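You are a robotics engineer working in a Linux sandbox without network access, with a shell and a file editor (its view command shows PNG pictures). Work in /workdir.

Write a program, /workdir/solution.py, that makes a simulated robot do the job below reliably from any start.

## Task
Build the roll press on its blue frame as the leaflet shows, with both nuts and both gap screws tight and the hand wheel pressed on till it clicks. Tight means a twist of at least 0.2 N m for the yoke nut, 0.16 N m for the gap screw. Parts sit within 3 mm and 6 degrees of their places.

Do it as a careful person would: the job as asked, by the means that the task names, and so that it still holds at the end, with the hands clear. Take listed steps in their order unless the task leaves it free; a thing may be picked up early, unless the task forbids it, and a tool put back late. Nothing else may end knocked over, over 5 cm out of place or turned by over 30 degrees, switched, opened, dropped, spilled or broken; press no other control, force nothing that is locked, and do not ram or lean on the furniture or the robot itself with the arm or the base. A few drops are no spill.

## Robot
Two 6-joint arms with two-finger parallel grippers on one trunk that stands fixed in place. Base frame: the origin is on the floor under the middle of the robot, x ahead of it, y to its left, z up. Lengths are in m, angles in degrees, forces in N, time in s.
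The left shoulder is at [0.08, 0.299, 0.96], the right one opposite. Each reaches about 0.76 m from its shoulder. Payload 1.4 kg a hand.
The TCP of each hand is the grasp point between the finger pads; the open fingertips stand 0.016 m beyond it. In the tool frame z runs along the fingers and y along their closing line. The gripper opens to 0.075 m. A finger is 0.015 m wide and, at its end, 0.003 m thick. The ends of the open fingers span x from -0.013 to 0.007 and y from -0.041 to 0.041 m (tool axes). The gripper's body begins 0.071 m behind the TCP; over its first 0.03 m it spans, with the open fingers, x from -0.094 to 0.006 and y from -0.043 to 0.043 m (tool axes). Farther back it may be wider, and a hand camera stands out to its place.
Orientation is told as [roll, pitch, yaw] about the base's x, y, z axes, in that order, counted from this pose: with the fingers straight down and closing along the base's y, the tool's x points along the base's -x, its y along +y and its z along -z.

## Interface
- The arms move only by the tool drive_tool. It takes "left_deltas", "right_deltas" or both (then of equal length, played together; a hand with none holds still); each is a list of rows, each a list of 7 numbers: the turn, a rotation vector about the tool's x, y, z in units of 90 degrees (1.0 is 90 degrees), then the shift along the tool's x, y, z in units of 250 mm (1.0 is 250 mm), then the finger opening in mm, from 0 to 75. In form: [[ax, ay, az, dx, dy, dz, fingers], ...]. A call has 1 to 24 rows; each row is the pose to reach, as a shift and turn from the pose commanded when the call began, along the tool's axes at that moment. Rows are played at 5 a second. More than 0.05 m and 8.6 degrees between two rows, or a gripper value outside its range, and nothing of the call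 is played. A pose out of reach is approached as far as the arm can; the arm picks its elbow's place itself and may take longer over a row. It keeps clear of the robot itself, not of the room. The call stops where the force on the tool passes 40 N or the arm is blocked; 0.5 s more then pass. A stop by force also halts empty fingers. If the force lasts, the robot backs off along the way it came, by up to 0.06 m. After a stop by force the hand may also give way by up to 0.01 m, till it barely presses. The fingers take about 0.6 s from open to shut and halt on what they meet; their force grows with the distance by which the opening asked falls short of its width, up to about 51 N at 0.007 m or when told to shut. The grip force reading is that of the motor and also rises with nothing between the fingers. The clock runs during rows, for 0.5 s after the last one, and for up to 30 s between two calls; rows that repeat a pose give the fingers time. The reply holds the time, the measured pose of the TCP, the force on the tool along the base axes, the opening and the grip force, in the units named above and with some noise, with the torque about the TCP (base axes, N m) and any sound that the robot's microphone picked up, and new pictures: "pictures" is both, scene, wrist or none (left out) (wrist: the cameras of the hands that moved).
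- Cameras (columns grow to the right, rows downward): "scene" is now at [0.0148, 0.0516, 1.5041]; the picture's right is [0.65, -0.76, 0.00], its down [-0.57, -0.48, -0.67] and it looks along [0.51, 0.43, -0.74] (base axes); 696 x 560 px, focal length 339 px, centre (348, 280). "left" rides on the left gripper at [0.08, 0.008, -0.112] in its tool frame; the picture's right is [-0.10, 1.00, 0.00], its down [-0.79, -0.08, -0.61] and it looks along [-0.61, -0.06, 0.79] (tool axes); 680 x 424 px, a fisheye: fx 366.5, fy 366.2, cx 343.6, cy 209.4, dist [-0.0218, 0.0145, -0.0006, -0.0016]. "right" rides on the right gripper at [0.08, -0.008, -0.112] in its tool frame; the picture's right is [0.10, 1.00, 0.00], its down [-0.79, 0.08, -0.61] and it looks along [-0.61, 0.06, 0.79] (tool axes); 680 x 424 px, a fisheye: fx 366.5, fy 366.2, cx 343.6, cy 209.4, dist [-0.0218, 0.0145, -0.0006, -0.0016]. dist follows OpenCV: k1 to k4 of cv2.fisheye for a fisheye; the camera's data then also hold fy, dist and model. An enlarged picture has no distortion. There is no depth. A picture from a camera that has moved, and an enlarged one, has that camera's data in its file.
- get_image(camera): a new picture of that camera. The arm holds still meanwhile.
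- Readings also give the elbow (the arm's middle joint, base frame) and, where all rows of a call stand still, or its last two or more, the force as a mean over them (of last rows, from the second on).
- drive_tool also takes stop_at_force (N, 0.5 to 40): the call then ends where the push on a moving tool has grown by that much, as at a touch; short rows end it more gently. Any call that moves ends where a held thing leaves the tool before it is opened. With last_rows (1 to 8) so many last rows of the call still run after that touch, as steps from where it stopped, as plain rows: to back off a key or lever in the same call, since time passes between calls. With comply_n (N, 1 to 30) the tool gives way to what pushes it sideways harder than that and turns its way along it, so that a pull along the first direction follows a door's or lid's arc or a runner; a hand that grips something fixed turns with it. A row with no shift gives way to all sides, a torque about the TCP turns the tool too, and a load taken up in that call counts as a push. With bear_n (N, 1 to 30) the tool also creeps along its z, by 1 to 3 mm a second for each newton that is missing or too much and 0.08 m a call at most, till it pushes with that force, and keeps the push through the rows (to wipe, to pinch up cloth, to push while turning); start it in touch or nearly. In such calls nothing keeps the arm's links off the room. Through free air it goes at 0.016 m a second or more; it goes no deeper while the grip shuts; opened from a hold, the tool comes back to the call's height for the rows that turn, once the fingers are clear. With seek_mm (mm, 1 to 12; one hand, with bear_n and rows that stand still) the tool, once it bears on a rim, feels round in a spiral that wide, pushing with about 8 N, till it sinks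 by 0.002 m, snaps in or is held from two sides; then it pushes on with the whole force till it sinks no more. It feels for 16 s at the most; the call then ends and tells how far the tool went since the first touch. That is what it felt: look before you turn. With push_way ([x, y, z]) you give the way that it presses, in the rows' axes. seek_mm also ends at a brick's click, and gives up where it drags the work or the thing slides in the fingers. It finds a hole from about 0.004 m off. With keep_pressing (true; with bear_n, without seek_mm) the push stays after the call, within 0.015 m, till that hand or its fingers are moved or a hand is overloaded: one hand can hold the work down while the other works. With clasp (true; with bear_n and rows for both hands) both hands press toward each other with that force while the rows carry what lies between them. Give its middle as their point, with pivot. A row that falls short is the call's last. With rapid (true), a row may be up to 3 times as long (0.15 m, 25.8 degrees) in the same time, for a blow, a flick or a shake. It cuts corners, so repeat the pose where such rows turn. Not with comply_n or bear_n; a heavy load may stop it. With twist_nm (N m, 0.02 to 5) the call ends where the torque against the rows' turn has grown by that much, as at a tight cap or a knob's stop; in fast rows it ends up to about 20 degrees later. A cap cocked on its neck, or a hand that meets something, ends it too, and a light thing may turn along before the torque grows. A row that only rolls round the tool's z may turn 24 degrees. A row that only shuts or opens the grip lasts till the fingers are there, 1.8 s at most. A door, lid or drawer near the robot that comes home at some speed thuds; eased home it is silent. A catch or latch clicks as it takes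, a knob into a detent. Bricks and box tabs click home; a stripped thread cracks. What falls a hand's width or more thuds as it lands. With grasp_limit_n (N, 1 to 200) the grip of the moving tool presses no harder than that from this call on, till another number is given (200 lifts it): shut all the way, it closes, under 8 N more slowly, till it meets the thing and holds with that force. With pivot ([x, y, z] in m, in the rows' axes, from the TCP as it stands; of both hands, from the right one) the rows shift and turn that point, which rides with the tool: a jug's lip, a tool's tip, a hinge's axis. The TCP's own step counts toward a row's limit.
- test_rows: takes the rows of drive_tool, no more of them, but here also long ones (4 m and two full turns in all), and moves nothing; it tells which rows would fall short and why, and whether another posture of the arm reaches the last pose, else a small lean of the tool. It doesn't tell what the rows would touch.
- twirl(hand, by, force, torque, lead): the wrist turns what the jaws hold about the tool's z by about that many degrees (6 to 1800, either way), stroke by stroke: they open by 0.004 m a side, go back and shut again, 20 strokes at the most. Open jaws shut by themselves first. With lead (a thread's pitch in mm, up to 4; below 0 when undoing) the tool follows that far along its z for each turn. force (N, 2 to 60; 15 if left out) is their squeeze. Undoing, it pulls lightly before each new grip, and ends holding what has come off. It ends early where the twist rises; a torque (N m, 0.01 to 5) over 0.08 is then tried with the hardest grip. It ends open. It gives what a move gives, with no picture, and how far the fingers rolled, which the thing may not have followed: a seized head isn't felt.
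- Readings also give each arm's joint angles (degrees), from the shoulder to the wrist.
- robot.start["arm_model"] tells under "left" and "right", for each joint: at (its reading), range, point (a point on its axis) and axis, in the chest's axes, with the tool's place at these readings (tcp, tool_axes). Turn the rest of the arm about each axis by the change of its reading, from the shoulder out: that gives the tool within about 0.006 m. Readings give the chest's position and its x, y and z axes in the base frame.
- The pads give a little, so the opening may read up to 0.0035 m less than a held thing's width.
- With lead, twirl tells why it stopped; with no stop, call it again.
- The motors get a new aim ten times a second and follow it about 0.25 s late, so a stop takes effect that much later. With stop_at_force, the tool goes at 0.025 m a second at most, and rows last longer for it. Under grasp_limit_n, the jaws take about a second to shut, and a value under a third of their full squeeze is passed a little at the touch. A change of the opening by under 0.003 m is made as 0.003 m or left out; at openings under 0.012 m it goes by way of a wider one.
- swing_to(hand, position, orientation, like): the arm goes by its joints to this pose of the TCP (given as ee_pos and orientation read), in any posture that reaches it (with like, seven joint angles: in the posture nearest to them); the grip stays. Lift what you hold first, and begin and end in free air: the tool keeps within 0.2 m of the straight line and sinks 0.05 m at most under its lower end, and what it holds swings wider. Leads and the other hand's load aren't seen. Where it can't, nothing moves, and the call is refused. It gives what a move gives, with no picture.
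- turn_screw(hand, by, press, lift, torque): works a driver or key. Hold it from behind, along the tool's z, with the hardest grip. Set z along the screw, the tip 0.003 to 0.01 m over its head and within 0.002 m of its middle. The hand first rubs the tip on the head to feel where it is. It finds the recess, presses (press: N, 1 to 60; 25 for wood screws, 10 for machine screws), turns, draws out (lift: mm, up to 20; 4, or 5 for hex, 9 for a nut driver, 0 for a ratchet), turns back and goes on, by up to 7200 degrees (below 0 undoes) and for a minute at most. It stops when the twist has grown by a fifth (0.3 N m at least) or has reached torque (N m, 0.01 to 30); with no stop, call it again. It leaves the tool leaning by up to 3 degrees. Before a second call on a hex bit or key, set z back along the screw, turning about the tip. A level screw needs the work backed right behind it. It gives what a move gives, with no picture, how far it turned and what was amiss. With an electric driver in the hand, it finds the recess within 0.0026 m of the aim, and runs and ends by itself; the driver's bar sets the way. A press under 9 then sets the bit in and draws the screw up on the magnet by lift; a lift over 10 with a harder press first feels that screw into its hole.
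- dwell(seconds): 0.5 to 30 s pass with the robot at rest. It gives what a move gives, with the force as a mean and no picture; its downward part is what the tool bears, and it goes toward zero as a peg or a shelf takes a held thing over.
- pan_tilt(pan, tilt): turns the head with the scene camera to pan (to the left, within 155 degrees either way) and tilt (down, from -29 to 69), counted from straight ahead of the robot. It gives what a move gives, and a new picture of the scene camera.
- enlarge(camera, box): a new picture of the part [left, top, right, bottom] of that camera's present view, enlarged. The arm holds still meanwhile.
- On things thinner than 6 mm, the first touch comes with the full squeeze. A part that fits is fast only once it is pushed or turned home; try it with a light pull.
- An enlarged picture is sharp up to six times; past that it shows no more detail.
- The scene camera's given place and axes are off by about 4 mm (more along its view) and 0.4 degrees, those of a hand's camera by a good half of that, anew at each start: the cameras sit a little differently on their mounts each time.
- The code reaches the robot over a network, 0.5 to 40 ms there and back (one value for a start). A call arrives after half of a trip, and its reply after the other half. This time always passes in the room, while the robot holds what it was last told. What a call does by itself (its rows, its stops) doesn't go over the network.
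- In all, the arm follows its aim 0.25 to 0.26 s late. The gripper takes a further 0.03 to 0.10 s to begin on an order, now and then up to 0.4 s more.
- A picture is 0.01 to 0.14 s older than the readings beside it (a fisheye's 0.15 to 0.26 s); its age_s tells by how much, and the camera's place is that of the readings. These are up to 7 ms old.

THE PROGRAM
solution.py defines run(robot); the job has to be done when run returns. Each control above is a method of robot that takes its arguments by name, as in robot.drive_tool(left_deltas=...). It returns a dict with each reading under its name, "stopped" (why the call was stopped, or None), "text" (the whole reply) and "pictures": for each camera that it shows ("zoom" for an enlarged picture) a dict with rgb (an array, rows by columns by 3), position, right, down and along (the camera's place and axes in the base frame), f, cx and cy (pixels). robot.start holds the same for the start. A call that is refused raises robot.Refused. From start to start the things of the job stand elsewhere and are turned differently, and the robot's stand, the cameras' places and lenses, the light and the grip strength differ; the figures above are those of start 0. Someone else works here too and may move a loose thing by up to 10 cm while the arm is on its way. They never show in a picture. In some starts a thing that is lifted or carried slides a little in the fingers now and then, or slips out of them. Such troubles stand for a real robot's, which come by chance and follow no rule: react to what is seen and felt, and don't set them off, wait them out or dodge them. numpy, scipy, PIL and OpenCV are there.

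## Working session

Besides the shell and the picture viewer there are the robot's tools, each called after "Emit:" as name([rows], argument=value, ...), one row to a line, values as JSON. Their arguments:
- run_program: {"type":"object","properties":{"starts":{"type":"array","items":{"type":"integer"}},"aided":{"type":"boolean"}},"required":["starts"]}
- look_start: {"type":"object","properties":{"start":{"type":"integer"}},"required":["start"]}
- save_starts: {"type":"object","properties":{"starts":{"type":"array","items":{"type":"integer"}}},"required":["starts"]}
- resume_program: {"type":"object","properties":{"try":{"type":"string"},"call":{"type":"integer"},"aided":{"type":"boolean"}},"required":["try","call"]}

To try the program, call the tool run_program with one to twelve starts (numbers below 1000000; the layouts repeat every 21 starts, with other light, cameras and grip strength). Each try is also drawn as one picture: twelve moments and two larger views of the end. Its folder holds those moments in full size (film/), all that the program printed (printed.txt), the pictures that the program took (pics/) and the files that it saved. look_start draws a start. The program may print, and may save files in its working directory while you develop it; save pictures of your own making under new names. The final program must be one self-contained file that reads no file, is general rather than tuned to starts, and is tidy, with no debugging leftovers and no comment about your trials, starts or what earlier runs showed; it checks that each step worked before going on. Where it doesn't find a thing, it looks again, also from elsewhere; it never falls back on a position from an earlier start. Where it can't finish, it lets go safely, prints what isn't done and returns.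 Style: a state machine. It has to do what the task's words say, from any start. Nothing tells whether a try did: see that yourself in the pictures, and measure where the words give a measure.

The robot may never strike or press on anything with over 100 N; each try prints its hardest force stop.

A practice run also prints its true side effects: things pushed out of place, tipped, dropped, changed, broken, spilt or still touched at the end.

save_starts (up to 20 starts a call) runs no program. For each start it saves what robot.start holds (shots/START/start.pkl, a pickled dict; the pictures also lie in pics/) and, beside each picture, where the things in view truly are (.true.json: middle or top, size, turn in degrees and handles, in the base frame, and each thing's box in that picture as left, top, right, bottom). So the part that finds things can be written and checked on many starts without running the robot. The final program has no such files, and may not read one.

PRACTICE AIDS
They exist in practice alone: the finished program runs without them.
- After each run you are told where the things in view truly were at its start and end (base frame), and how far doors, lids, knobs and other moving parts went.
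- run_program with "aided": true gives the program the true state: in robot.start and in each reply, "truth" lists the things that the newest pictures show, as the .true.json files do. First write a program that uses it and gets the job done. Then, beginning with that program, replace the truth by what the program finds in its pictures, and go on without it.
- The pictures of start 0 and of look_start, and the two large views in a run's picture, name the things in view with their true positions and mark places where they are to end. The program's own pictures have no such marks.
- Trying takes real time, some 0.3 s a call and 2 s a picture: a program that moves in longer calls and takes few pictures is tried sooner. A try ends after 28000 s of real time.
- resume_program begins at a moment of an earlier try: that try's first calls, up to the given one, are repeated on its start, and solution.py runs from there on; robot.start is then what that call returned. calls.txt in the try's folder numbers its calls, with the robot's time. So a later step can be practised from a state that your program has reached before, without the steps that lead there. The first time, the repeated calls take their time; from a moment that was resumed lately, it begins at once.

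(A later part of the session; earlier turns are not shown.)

View /workdir/w/m1.png

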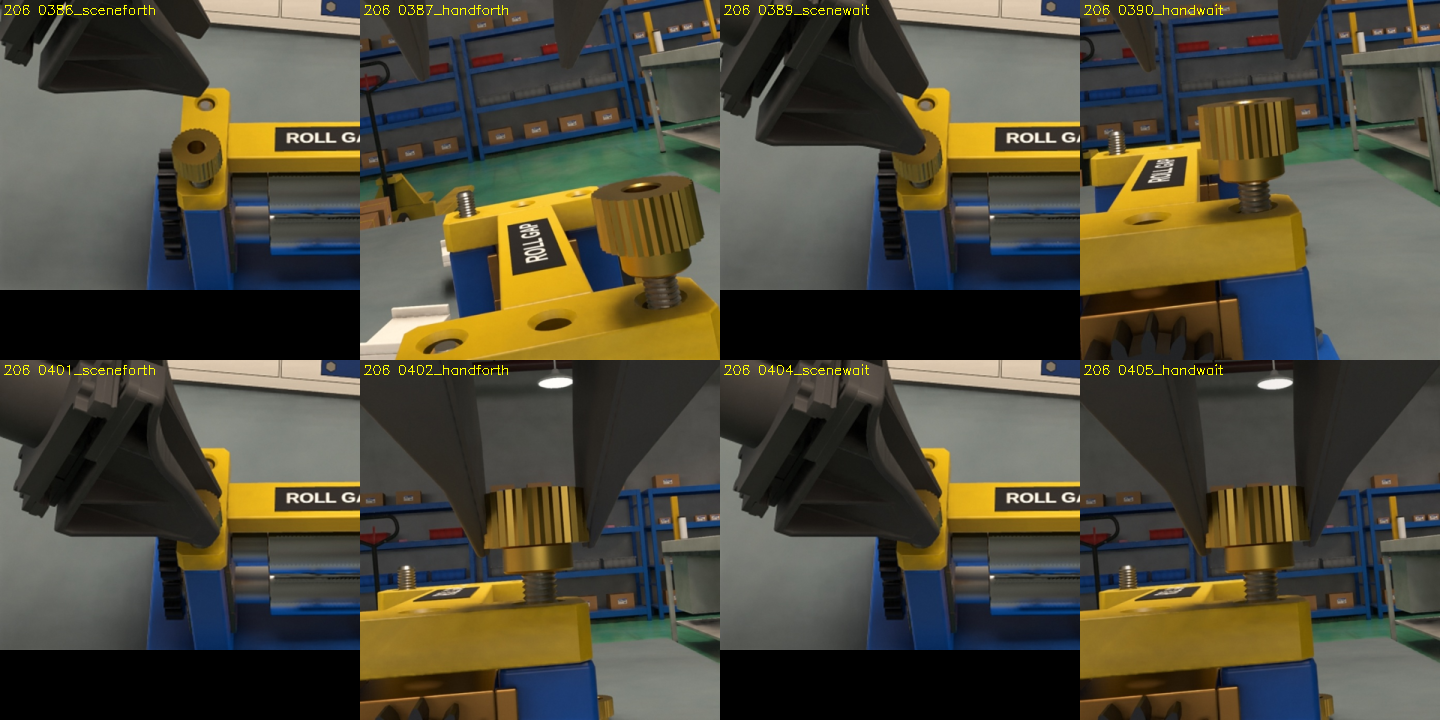

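```bash
cd /workdir; wc -l src/*.py; ls runs | tail -20
```

```text
    81 src/a_geom.py
   193 src/b_shape.py
   159 src/c_models.py
   255 src/d_vision.py
    83 src/e_arm.py
   122 src/e_parts.py
   304 src/f_arm.py
   224 src/g_find.py
   356 src/h_plan.py
   632 src/j_job.py
  2409 total
035_start110
035_start111
035_start112
035_start115
036_start12
037_start12
038_start201
038_start202
038_start203
038_start204
038_start205
038_start206
038_start207
038_start208
038_start209
038_start210
038_start211
038_start218
039_start206
040_start206
```

```bash
cd /workdir; cat src/j_job.py
```

```text
# ---------------------------------------------------------------- the job

PARKED = np.array([0, 10, 95, 60, 90, 0]) * DEG
PATIENCE = 8  # the setbacks at one step after which the job is given up
STANDOFF = 5 * MM  # how far before its guides a part is lined up
# Where its guides are tried if it does not go in at once: along the hand's reach and along its closing line.
FEELERS = np.array([(0, 0), (0, 0), (1.5, 0), (-1.5, 0), (0, 1), (0, -1), (3, 0), (-3, 0), (4.5, 0), (-4.5, 0)]) * MM
PITCH = 1.25 * MM
TIGHT = {NUT: 0.2, SCREW: 0.16}
DRAG = 0.1  # what the joints' friction adds to the reading of a twist


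def tolerance(across, along, turn, line, axle=np.zeros(3)):
    """Weights for a miss: so much across a line, so much along it, and so much of a turn count as 1.
    A turn about the axle matters little."""
    weights = np.zeros((6, 6))
    weights[:3, :3] = (np.eye(3) - np.outer(line, line)) / across + np.outer(line, line) / along
    weights[3:, 3:] = (np.eye(3) - 0.7 * np.outer(axle, axle)) / turn
    return weights


def carried_over(T, doubt):
    """A pose's covariance, given in some axes, in the axes of T as seen from those."""
    R = T[:3, :3].T
    A = np.block([[R, -R @ skew(T[:3, 3])], [np.zeros((3, 3)), R]])
    return A @ doubt @ A.T


def fit_in_guides(view, seat, blockers):
    """The best fit of a part that is in its seat or on its way there; in doubt, the seated one."""
    kind = seat.kind
    info = np.linalg.inv(np.linalg.inv(spread((0.5, 0.5, 1.5), 1)) + np.outer(kind.spin, kind.spin) * (8 * DEG) ** 2)
    rises = np.arange(0, seat.entry + 4 * MM, 3 * MM)
    fits = [search_pose(kind.shape, seat.at(rise), info, view, blockers, 0, kind.spins) for rise in rises]
    fit = max(fits, key=lambda f: f.merit + 0.08 * (seat.rise(f.T) < 2.5 * MM))
    note("check", seat.name, round(fit.share, 2), fit.count, pose_step(seat.T, fit.T) / UNITS, round(fits[0].merit, 2), round(max(f.merit for f in fits[2:]), 2))  # DEV
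    return fit


def pushing(force):
    return np.r_[force, 0, 0, 0]


class Job:
    """A state machine: each state is a method that returns the next one. A step that fails raises Trouble."""

    def __init__(self, robot):
        self.robot = robot
        self.hands, self.arms = [Arm(robot, hand) for hand in SIDE], []  # all arms, and those that reach the frame
        self.seats = press_seats()  # the ones that are still empty
        self.pan = robot.start["head pan, tilt"][0]
        self.bench = self.wide = self.busy = self.move = self.winding = None
        self.height = None  # how far the nut or screw that is on its thread has still to go
        self.troubles, self.failed, self.searched = [], [], False

    def run(self, state):
        while state and len(self.troubles) < PATIENCE + 3:
            checkpoint(self, state)  # DEV
            try:
                state = state()
            except (Trouble, self.robot.Refused) as trouble:
                note("TROUBLE", trouble)  # DEV
                self.troubles.append(str(trouble))
                state = self.recover
        if self.seats:
            print(f"Stopped: {self.troubles[-1]}. Not done: {', '.join(seat.name for seat in self.seats)}.")
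        else:
            print("The roll press is built.")

    def recover(self):
        """Get the hand free, then go on from what is seen."""
        arm, move = self.busy, self.move
        if move:
            self.failed.append((move.arm, move.grip))
        if arm and arm.load:
            return self.put_back
        if arm and arm.opening < arm.width - 2 * MM:
            arm.grip(arm.width + 6 * MM)
        if len(self.troubles) >= PATIENCE:
            return self.finish
        if self.bench is None:
            return self.begin
        if self.height is not None:
            return self.reach_knob
        return self.inspect if move and self.over_seat(move.arm) else self.survey

    def finish(self):
        self.park()

    # ---- moving about

    def parked(self, arm):
        return PARKED + JOINT[0] * (-SIDE[arm.hand] * self.pan - 80) * DEG

    def travel(self, arm, goal):
        """Take an arm, with what it holds, to a tool pose or to joint angles; the other arm makes room first."""
        if self.busy not in (None, arm):
            self.park()
        self.busy = arm
        for _ in range(3):
            arm.anchor()
            arm.follow(passage(arm, arm.solve(goal)[0] if goal.ndim == 2 else goal, self.bench.solids()))
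            if not arm.stopped:
                return
        raise Trouble("the arm is held up on its way")

    def park(self):
        if self.busy is not None:
            self.travel(self.busy, self.parked(self.busy))
            self.busy = None

    def blockers(self, arm=None, without=None):
        """What may hide things from a camera."""
        things = [(shape, T, 0.5 * MM) for shape, T in self.bench.visible(without)]
        return things + ([(hand_shape(arm.hand, arm.width, False), arm.tool(), 1.5 * MM)] if arm else [])

    def least_share(self, kind):
        """How much of a part's outline a picture must confirm; less after each setback."""
        return max(0.3, kind.sure - 0.05 * len(self.troubles))

    # ---- getting to know the bench

    def begin(self):
        """Swing the arms out of the view and find the frame."""
        for arm in self.hands:
            arm.swing(self.parked(arm))
        for turn in (0, 45, -45, 90, -90):
            self.wide = View(self.robot.pan_tilt(pan=float(np.clip(self.pan + turn, -150, 150)), tilt=54)["pictures"]["scene"])
            frame = find_frame(self.robot, self.wide)
            if frame is not None:
                break
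        else:
            raise Trouble("the blue frame is not to be seen")
        self.bench = Bench(inv(turned(frame, self.wide.told[:3, 3], np.cross(frame[:3, 2], EZ))))
        self.wide.T = inv(frame) @ self.wide.told
        for arm in self.hands:
            arm.stand(self.bench.base)
        note("frame", frame[:3, 3], heading(frame) / DEG)  # DEV
        return self.survey

    def close_up(self, points):
        return enlarged(self.robot, self.wide, points)

    def take_stock(self, views, close_up, arm=None):
        """List the loose parts from these pictures; one that they do not show stays where it was last seen."""
        kinds, known, self.bench.parts = [seat.kind for seat in self.seats], self.bench.parts, []
        blockers = self.blockers(arm)
        found = detect(views, kinds, blockers)
        for part in [p for p in found if p.certain()] + known + found:
            places = sum(LOOKS[kind] is LOOKS[part.kind] for kind in kinds)
            if sum(LOOKS[p.kind] is LOOKS[part.kind] for p in self.bench.parts) < places and not any(map(part.overlaps, self.bench.parts)):
                self.bench.add(part)
        rolls = [part for part in self.bench.parts if part.kind in ROLLS]
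        ends = [measure_roll(roll, close_up, blockers) if roll in found else float(roll.kind is UPPER_ROLL) for roll in rolls]
        for roll, end in zip(rolls, ends):
            roll.kind = UPPER_ROLL if LOWER_ROLL not in kinds or end > (np.mean(ends) if len(ends) > 1 else 0.3) else LOWER_ROLL
        note("stock", len(self.bench.parts), "of", len(kinds), np.array(ends), [(p.kind.name[:6], np.round(p.middle()[:2] / MM).astype(int).tolist(), round(float(p.merit), 2)) + (() if p.stand or p.T[2, 2] > 0.9 else (p.T[2, :3].round(1).tolist(),)) for p in self.bench.parts if p in found and not any(norm(p.middle() - k.middle()) < 0.012 for k in known)])  # DEV

    def survey(self):
        """Look over the whole bench with the head camera."""
        self.park()
        size = np.diff(BENCH_AREA, axis=0)[0] / (2, 4)
        middles = [np.r_[BENCH_AREA[0] + size * (i + 0.5, j + 0.5), 0] for i in range(2) for j in range(4)]
        views = [self.close_up(around(middle, size / 2 + 0.02, (0, 0.04))) for middle in middles]
        keep_views(views)  # DEV
        self.take_stock(list(filter(None, views)), self.close_up)
        self.searched = False
        return self.choose if self.arms else self.calibrate

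    def calibrate(self):
        """Each arm that reaches the frame looks at it from several sides."""
        useful = []
        for arm in self.hands:
            views = [(0.06 * EZ, 0, 5, 0.38), (0.06 * EZ, 35, 5, 0.32), (0.06 * EZ, -35, 5, 0.32), (0.08 * EZ, 0, 40, 0.3)]
            if norm(apply(arm.base, shoulder(arm.hand))[:2]) > 0.7:
                continue
            fits = 0
            for target, *how in views:
                T = vantage(arm, target, self.bench.solids(), *how)
                if T is not None:
                    self.travel(arm, T)
                    search = (0.08, 0.03, 0.02, 0.02)[fits]
                    view = arm.look(around(np.zeros(3), 0.1 + search, (0, 0.12)))
                    fits += arm.locate(view, FRAME, np.eye(4), np.zeros((6, 6)), self.blockers(arm)[1:], search, 0.4).share >= 0.4
            if fits < 2:
                raise Trouble("a hand camera does not find the frame")
            useful.append(arm)
        if not useful:
            raise Trouble("the frame is out of reach")
        note("calibrated", [(a.hand, a.state[BASE] / MM, a.state[OFFSETS] / DEG) for a in useful])  # DEV
        self.arms = useful
        return self.choose

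    def search(self):
        """Look for missing parts with the hand cameras, first where the last part was handled or the head sees least."""
        self.searched = True
        near = self.move.part.middle() if self.move else apply(self.bench.base, shoulder(self.arms[0].hand))
        spots = [np.array([x, y, 0]) for x in (-0.17, 0.1) for y in (-0.42, -0.17, 0.1, 0.35)]
        for spot in sorted(spots, key=lambda spot: norm((spot - near)[:2])):
            arm = min(self.arms, key=lambda a: norm(apply(a.base, shoulder(a.hand)) - spot))
            T = vantage(arm, spot, self.bench.solids(), 0, -35, 0.33)
            if T is not None and len(self.bench.parts) < len(self.seats):
                self.travel(arm, T)
                view = arm.look()
                keep_views([view])  # DEV
                self.take_stock([view], arm.look, arm)
        return self.choose

    # ---- taking a part

    def choose(self):
        """Plan the next move."""
        if not self.seats or len(self.troubles) >= PATIENCE:
            return self.finish
        if len(self.bench.parts) < len(self.seats) and not self.searched:
            return self.search
        seat, self.move = self.seats[0], None
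        parts = [part for part in self.bench.parts if part.kind is seat.kind]
        if not parts:
            raise Trouble(f"no {seat.kind.name} is to be seen")
        self.move = move = best_move(self.arms, parts, seat, self.bench, self.failed)
        if move is None:
            raise Trouble(f"no arm can bring the {seat.name} to its place")
        note("plan", seat.name, move.seat.name[:5], move.note, (move.part.T @ move.take)[:3, 2], (move.seat.T @ move.give)[:3, 2], move.release / MM)  # DEV
        return self.pick

    def sight_part(self, search):
        """Fit the part that is to be taken in a new picture; tells how far it lies from where it was thought to."""
        move = self.move
        arm, part, kind, before = move.arm, move.part, move.part.kind, move.part.T
        view = arm.look(around(part.middle(), 0.8 * kind.shape.size + search, (-0.02, 0.02)))
        blockers, least = self.blockers(arm, part), self.least_share(kind)
        fit = arm.locate(view, kind.shape, before, kind.doubt(before, 3, 3, 0.7 if part.stand else 0.2), blockers, search, least, kind.guesses)
        note("part", kind.name, round(fit.share, 2), pose_step(before, fit.T) / UNITS)  # DEV
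        if fit.share < least:
            self.bench.parts.remove(part)
            raise Trouble(f"the {kind.name} is not where it was seen")
        if kind is LOWER_ROLL and (long_end(view, fit.T, blockers) or 0) > 0.5:
            self.bench.parts = [p for p in self.bench.parts if p.kind not in ROLLS]
            self.bench.add(Part(UPPER_ROLL, before, part.stand))
            raise Trouble("the roll under the hand is the upper one")
        part.T, grasp = kind.levelled(before, fit.T), before @ move.take
        move.take = kind.own_turn(part.T[:3, :3].T @ before[:3, :3]) @ move.take
        step = pose_step(grasp, part.T @ move.take)
        return norm(step[:3]) + 0.04 * norm(step[3:])

    def pick(self):
        move = self.move
        arm, part = move.arm, move.part
        hover = hover_over(part.kind) * EZ
        arm.opening = move.grip.wide
        self.travel(arm, shifted(part.T @ move.take, hover))
        if self.sight_part(15 * MM) > 15 * MM:
            self.troubles.append(f"the {part.kind.name} does not stay in its place")
            return self.choose
        above = shifted(part.T @ move.take, hover)
        if norm((above - arm.tool())[:2, 3]) > 4 * MM:
            arm.go(above)
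        arm.go(part.T @ move.take)
        if self.sight_part(4 * MM) > 8 * MM:
            self.troubles.append(f"the {part.kind.name} does not stay in its place")
            arm.go(shifted(arm.tool(), hover))
            return self.choose
        T = part.T @ move.take
        if arm.settle(T, T[:3, 3], tolerance(1.5 * MM, 1.5 * MM, 2 * DEG, EZ), 10) > 1.6:
            raise Trouble(f"the fingers do not get round the {part.kind.name}")
        arm.grip(0)
        note("width", arm.width / MM, move.grip.width / MM)  # DEV
        if abs(arm.width + 0.5 * MM - move.grip.width) > 3 * MM:
            raise Trouble(f"the grip on the {part.kind.name} failed")
        self.bench.parts.remove(part)
        arm.take(part.kind, step_pose(move.take, pose_step(T, arm.tool()) * (1, 0, 1, 0, 1, 0)))
        arm.go(shifted(arm.tool(), hover))
        return self.carry

    # ---- bringing it

    def tool_for(self, rise):
        """The tool's pose that brings the held part to its seat, so far short of it."""
        move, hold = self.move, self.move.arm.hold()
        return move.seat.at(rise) @ move.seat.kind.own_turn(move.give[:3, :3] @ hold[:3, :3].T) @ hold

    def rise(self):
        return self.move.seat.rise(self.move.arm.held())

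    def over_seat(self, arm):
        move = self.move
        return move.seat in self.seats and norm((move.seat.T @ move.give - arm.tool())[:2, 3]) < 40 * MM

    def sight_press(self, arm, seat, part, search):
        """Fit the frame in a new picture, around the seat that is being filled by a part with this pose.
        Gives that picture, or None if it does not show the frame."""
        yoked = all(other.kind is not YOKE for other in self.seats)
        for reach, least in ((search, 0.3), (search + 12 * MM, 0.2)):
            others = [b for b in self.blockers(arm)[1:] if not (yoked and b[0] is YOKE.shape)] + [(seat.kind.shape, part, 2 * MM)]
            view = arm.look(around(apply(seat.at(seat.entry), seat.kind.shape.middle), 0.07, (-0.07, 0.03)))
            fit = arm.locate(view, YOKED if yoked else FRAME, np.eye(4), np.zeros((6, 6)), others, reach, least)
< truncated lines 298-322 >
...ry(self):
        arm, seat = self.move.arm, self.move.seat
        self.travel(arm, self.tool_for(seat.approach))
        if seat not in self.seats:
            return self.lay_down
        self.sight_frame(10 * MM)
        if not self.sight_held():
            raise Trouble(f"the {seat.name} is not seen in the fingers")
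        slide = pose_step(seat.T @ self.move.give, self.tool_for(0))
        if norm(slide[:3]) > 5 * MM or norm(slide[3:]) > 6 * DEG:
            move = revised_move(self.move, self.bench)
            note("revised", slide / UNITS, move and move.release / MM)  # DEV
            if move is None:
                raise Trouble(f"the {seat.name} has slid in the fingers")
            self.move = move
        narrow = seat.approach > seat.entry + 25 * MM and seat.kind is TABLE
        weights = tolerance((0.8 if narrow else 1.5) * MM, 5 * MM, 2 * DEG, seat.way, seat.T[:3, :3] @ seat.kind.spin[3:])
        arm.settle(self.tool_for(seat.approach), seat.tip(seat.approach), weights, 6 if narrow else 3)
        return self.insert

    def put_back(self):
        """Take a part that cannot be put in as it is held back to the bench."""
        arm = self.move.arm
        if self.over_seat(arm):
            arm.go(shifted(arm.tool(), min(0, self.rise() - self.move.seat.approach) * self.move.seat.way), free=False)
        self.move = best_set_down(self.move, self.bench)
        return self.carry

    def lay_down(self):
        move = self.move
        arm, seat = move.arm, move.seat
        self.sight_held()
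        arm.go(self.tool_for(8 * MM))
        arm.settle(self.tool_for(6 * MM), seat.tip(6 * MM), tolerance(3 * MM, 2 * MM, 2 * DEG, EZ), 3)
        self.advance(-2 * MM, 1.5)
        T = arm.held()
        arm.unload()
        arm.grip(move.grip.wide)
        self.bench.add(Part(seat.kind, shifted(seat.T, (apply(T, seat.kind.shape.middle) - apply(seat.T, seat.kind.shape.middle)) * (1, 1, 0)),
                            move.part.stand if seat.T is move.part.T else None))
        arm.go(shifted(arm.tool(), seat.approach * EZ))
        return self.choose

    # ---- putting it in

    def lead(self):
        """The joints' step that advances the held part by a metre, and where that takes the part. As few joints as
        possible share in it: friction then holds the others where they are."""
        arm, way = self.move.arm, self.move.seat.way
        J = arm.slopes(arm.angles(), arm.held()[:3, 3])[:3]
        joints = [1] if way[2] < 0 else [0] if abs(unit(J[:, 0]) @ way) > 0.9 else [0, 3]
        step = np.linalg.lstsq(J[:, joints], way, rcond=None)[0] @ JOINT[joints]
        step /= way @ J @ step
        return step, J @ step

    def advance(self, rise, push=None):
        """Move the held part in or out, up to this rise; with a push, it may meet something."""
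        arm, way = self.move.arm, self.move.seat.way
        options = {} if push is None else dict(push=pushing(push * way), free=False)
        arm.follow([arm.angles() + (self.rise() - rise) * self.lead()[0]], **options)

    def align(self, shift):
        """Creep to where an advance leads the part into its guides, until a picture confirms the place."""
        arm, seat = self.move.arm, self.move.seat
        lever = {YOKE: 70, LOWER_ROLL: 40, UPPER_ROLL: 40, WHEEL: 27}.get(seat.kind, 20)
        for _ in range(4):
            if self.rise() < seat.entry + 2 * MM:
                self.advance(seat.entry + STANDOFF)
            arm.anchor()
            self.sight_frame()
            line = self.lead()[1]
            start = shift - STANDOFF * line
            T, point = shifted(self.tool_for(seat.entry), start), seat.tip(seat.entry) + start
            weights = tolerance(0.7 * MM, 3 * MM, 0.7 / lever, unit(line), seat.T[:3, :3] @ seat.kind.spin[3:])
            if norm(weights @ arm.miss(T, point)) < 1:
                return
            miss = arm.settle(T, point, weights, 6)
        if miss > 2.5:
            raise Trouble(f"the {seat.name} cannot be lined up")

    def depth(self):
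        """How far the held part is in its guides, allowing for the bending of the arm under its push."""
        arm, seat = self.move.arm, self.move.seat
        push = max(0.0, -(arm.force + arm.weight * EZ) @ seat.way)
        return seat.entry - self.rise() - push * (seat.way @ arm.slopes(arm.angles())[:3]) ** 2 @ (2 / RIGIDITY)

    def dive(self):
        """Lead the part into its guides; tells whether it went in."""
        seat = self.move.seat
        if seat.kind in (NUT, SCREW, TABLE, WHEEL):
            self.advance(seat.entry - 7 * MM, 2.5)
            self.sight_frame()
            note("dive", offset(self), (seat.entry - self.rise()) / MM, self.move.arm.force)  # DEV
            room = seat.entry - self.move.release - 1.6 * MM
            return seat.entry - self.rise() > (1.3 * MM if seat.kind in THREADED else np.clip(room, 1.5 * MM, 3 * MM))
        for push in (0, 2.5, 5):
            self.advance(seat.entry - 7 * MM, push)
            note("dive", offset(self), self.depth() / MM, self.move.arm.force)  # DEV
            if self.depth() > min(4 * MM, max(2.5 * MM, seat.entry - self.move.release)):
                return True
        return False

    def insert(self):
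        arm, seat = self.move.arm, self.move.seat
        arm.go(self.tool_for(seat.entry + STANDOFF + 2 * MM))
        far = unit(np.cross(seat.way, arm.tool()[:3, 1]))
        for tries, (along, aside) in enumerate(FEELERS):
            if tries % 3 == 1:
                self.advance(seat.entry + STANDOFF)
                self.sight_held()
            self.align(along * far + aside * np.cross(far, seat.way))
            if self.dive():
                return self.start_thread if seat.kind in THREADED else self.press_on if seat.kind is WHEEL else self.lower
        raise Trouble(f"the {seat.name} does not go in")

    def lower(self):
        move = self.move
        if self.rise() > move.release + 1.5 * MM:
            move.arm.go(self.tool_for(move.release - 1 * MM), stride=6 * MM, free=False)
        note("lowered", offset(self), move.release / MM, move.arm.force)  # DEV
        return self.release

    def press_on(self):
        """Slide the wheel along its shaft, then push harder and harder until it clicks."""
        arm, seat = self.move.arm, self.move.seat
        arm.heard = ""
        for push in (3, 8, 20, 26, 32, 37):
            force = push * seat.way
            route = np.vstack([arm.angles(), arm.line(self.tool_for(max(0.0, self.rise() - 12 * MM)), 5 * MM)])
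            aims = arm.leading(route, np.r_[force, np.cross((arm.held() - arm.tool())[:3, 3], force)])[2]
            arm.send(aims + aims[-1:] * 3)
            note("push", push, offset(self), arm.force, arm.width / MM)  # DEV
            if "snap" in arm.heard or "click" in arm.heard:
                arm.send([arm.resting(arm.angles())] * 3)
                return self.release
        raise Trouble("the hand wheel does not click")

    def release(self):
        move = self.move
        arm, seat = move.arm, move.seat
        T = self.tool_for(seat.approach)
        arm.unload()
        arm.grip(move.grip.loose)
        if seat.kind is TABLE:
            arm.go(shifted(arm.tool(), 14 * MM * EZ), free=False)
            arm.grip(40 * MM)
        arm.go(T)
        return self.complete if seat.kind is WHEEL else self.inspect

    def looks_at_seat(self):
        """Pictures of the seat, each with what hides things in it and the share of an outline that counts as seen:
        from where the hand is, from the head, then from other sides."""
        arm, seat = self.move.arm, self.move.seat
        middle = apply(seat.T, seat.kind.shape.middle)
        yield self.sight_press(arm, seat, seat.T, 3 * MM), self.blockers(arm), 0.3
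        self.park()
        yield self.close_up(around(middle, 0.1, (-0.03, 0.05))), self.blockers(), 0.6
        for turn in (25, -25):
            T = vantage(arm, middle, self.bench.solids(), turn, 5, 0.3)
            if T is not None:
                self.travel(arm, T)
                yield self.sight_press(arm, seat, seat.T, 10 * MM), self.blockers(arm), 0.3

    def inspect(self):
        """See that the part is in its seat. One that is stuck on its way there is taken anew."""
        seat, rises = self.move.seat, []
        for view, blockers, least in self.looks_at_seat():
            fit = view and fit_in_guides(view, seat, blockers)
            if fit and fit.share > least:
                rises.append(seat.rise(fit.T))
                if seat.kind in THREADED:
                    self.height = rises[-1]
                    return self.reach_knob
                if rises[-1] < 2.5 * MM and seat.kind is not WHEEL:
                    return self.complete
        self.troubles.append(f"the {seat.name} is not in its place")
        if not rises:
            return self.survey
        self.bench.parts.append(Part(seat.kind, seat.at(np.median(rises))))
        return self.choose

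    def complete(self):
        seat = self.seats.pop(0)
        self.bench.press.append((seat.kind.shape, seat.T))
        self.move = self.winding = self.height = None
        self.troubles, self.failed = [], []
        return self.choose

    # ---- turning nuts and screws

    def start_thread(self):
        """The first stroke, made with the grip that brought the part."""
        move = self.move
        arm, seat, route = move.arm, move.seat, []
        for turn in np.arange(7, 131, 7) * DEG:
            T = turned(arm.tool(), seat.T[:3, 3], -turn * EZ)
            q, room = arm.solve(T)
            if room < 0 or turn > FIRST_STROKE and (room < 8 * DEG or gap(hand_shape(arm.hand, move.grip.wide), T, self.bench.solids()) < 3 * MM):
                break
            route.append(q)
        note("first stroke", 7 * len(route))  # DEV
        self.height = self.rise()
        arm.follow(route or [arm.angles()], pushing(3 * seat.way), False)
        arm.unload()
        arm.grip(move.grip.wide)
        arm.go(shifted(arm.tool(), 25 * MM * EZ))
        return self.reach_knob

    def sight_knob(self):
        """Measure how far the nut or screw has still to go."""
        arm, seat = self.winding.arm, self.winding.seat
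        kind, T = seat.kind, seat.at(self.height)
        self.sight_press(arm, seat, T, 4 * MM)
        view = arm.look(around(T[:3, 3], 0.02, (-0.005, kind.shape.high[2] + 0.005)), 70)
        fit = search_pose(kind.shape, T, spread((0.7, 0.7, 2), (0.3, 0.3, 10)), view, self.blockers(arm), 3 * MM, kind.spins)
        note("knob", round(fit.share, 2), pose_step(seat.T, fit.T) / UNITS)  # DEV
        if fit.share > 0.3:
            self.height = max(0.0, seat.rise(fit.T))

    def reach_knob(self):
        seat = self.seats[0]
        w = self.winding = best_winding(self.arms, seat, self.bench.solids())
        note("winding", w.arm.hand, w.grip.T[:3, 2], w.low / DEG, w.high / DEG)  # DEV
        w.arm.opening = w.grip.wide
        self.bench.press.append((seat.kind.shape, seat.at(self.height)))
        try:
            self.travel(w.arm, w.tool(w.low, self.height + 25 * MM))
        finally:
            self.bench.press.pop()
        self.sight_knob()
        w.arm.go(w.tool(w.low, self.height))
        return self.wind

    def twist(self):
        """The torque with which the hand turns the part."""
        arm = self.winding.arm
        return (arm.torque + np.cross((arm.tool() - self.winding.seat.T)[:3, 3], arm.force))[2]

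    def stroke(self):
        """A quick stroke with a light grip, which slides once the part is down."""
        w = self.winding
        arm, apart, light = w.arm, w.grip.width + 10 * MM, w.grip.width - 4.5 * MM
        back, forth = (arm.leading(w.arc(*ends, self.height, 15 * DEG))[2] for ends in ((w.low, w.high), (w.high, w.low)))
        aims = [arm.resting(arm.angles()), *back, back[-1], arm.resting(arm.solve(w.tool(w.high, self.height))[0]), *forth]
        arm.send(aims, openings=[apart] * (len(back) + 2) + [light] * (len(forth) + 1), rapid=True)
        if arm.stopped:
            raise Trouble(f"the hand is held up at the {w.seat.name}")
        if arm.width < light + 1.2 * MM:
            self.height = self.move = None
            raise Trouble(f"the {w.seat.name} is not on its thread")
        self.height = max(0.0, self.height - PITCH * (w.high - w.low) / (2 * np.pi))
        T = w.seat.at(self.height) @ pose(R=rot(w.low * EZ))
        miss = apply(inv(T), apply(T @ w.grip.T @ inv(arm.tool()), (T @ w.grip.T)[:3, 3])) - w.grip.T[:3, 3]
        note("stroke", miss / MM, w.bias / MM, arm.force, round(self.twist(), 2), arm.width / MM)  # DEV
        w.bias = np.clip(w.bias + 0.5 * miss * (1, 0, 1), -8 * MM, 8 * MM)

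    def let_go(self):
        w = self.winding
        w.arm.send([w.arm.resting(w.arm.angles())] * 3, openings=[w.grip.width + 10 * MM] * 3)
        self.sight_knob()

    def wind(self):
        before = self.height
        for _ in range(6):
            self.stroke()
            firm = self.twist() > DRAG + 0.05
            if firm and self.height < 2 * MM:
                break
        self.let_go()
        if self.height < 1.5 * MM and (firm or before < 1.5 * MM):
            return self.tighten
        if before - self.height < 0.2 * MM and (firm or before > 2.5 * MM):
            if self.height < 2.5 * MM:
                return self.tighten
            raise Trouble(f"the {self.winding.seat.name} does not go down")
        return self.wind

    def tighten(self):
        """Small steps with the hardest grip, until the twist is well past the one asked for."""
        w = self.winding
        arm, seat = w.arm, w.seat
        w.bias = np.zeros(3)
        bearing = min(w.high, (w.low + w.high) / 2 + 20 * DEG)
        arm.follow(w.arc(w.low, bearing, self.height, 8 * DEG)[1:])
        self.sight_knob()
        T = w.tool(bearing, self.height)
        arm.settle(T, T[:3, 3], tolerance(1.5 * MM, 1 * MM, 2 * DEG, EZ), 6)
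        arm.grip(0)
        route = np.array([arm.solve(turned(arm.tool(), seat.T[:3, 3], -turn * DEG * EZ))[0] for turn in np.arange(0, 42, 1.5)])
        twists = [0.0]
        for aim in arm.leading(route)[2]:
            arm.send([aim] * 2)
            twists.append(self.twist() - DRAG)
            if min(twists[-2:]) > TIGHT[seat.kind] + 0.07 or arm.stopped:
                break
        note("twists", np.array(twists))  # DEV
        arm.send([arm.resting(arm.angles())] * 2)
        self.let_go()
        arm.go(shifted(arm.tool(), 25 * MM * EZ))
        if sorted(twists)[-2] < TIGHT[seat.kind] + (0.02 if self.troubles else 0.07):
            raise Trouble(f"the {seat.name} is not tight")
        if self.height > 3 * MM:
            raise Trouble(f"the {seat.name} binds before it is down")
        return self.complete


def run(robot):
    if develop(robot):  # DEV
        return  # DEV
    job = Job(robot)
    job.run(job.begin)
```

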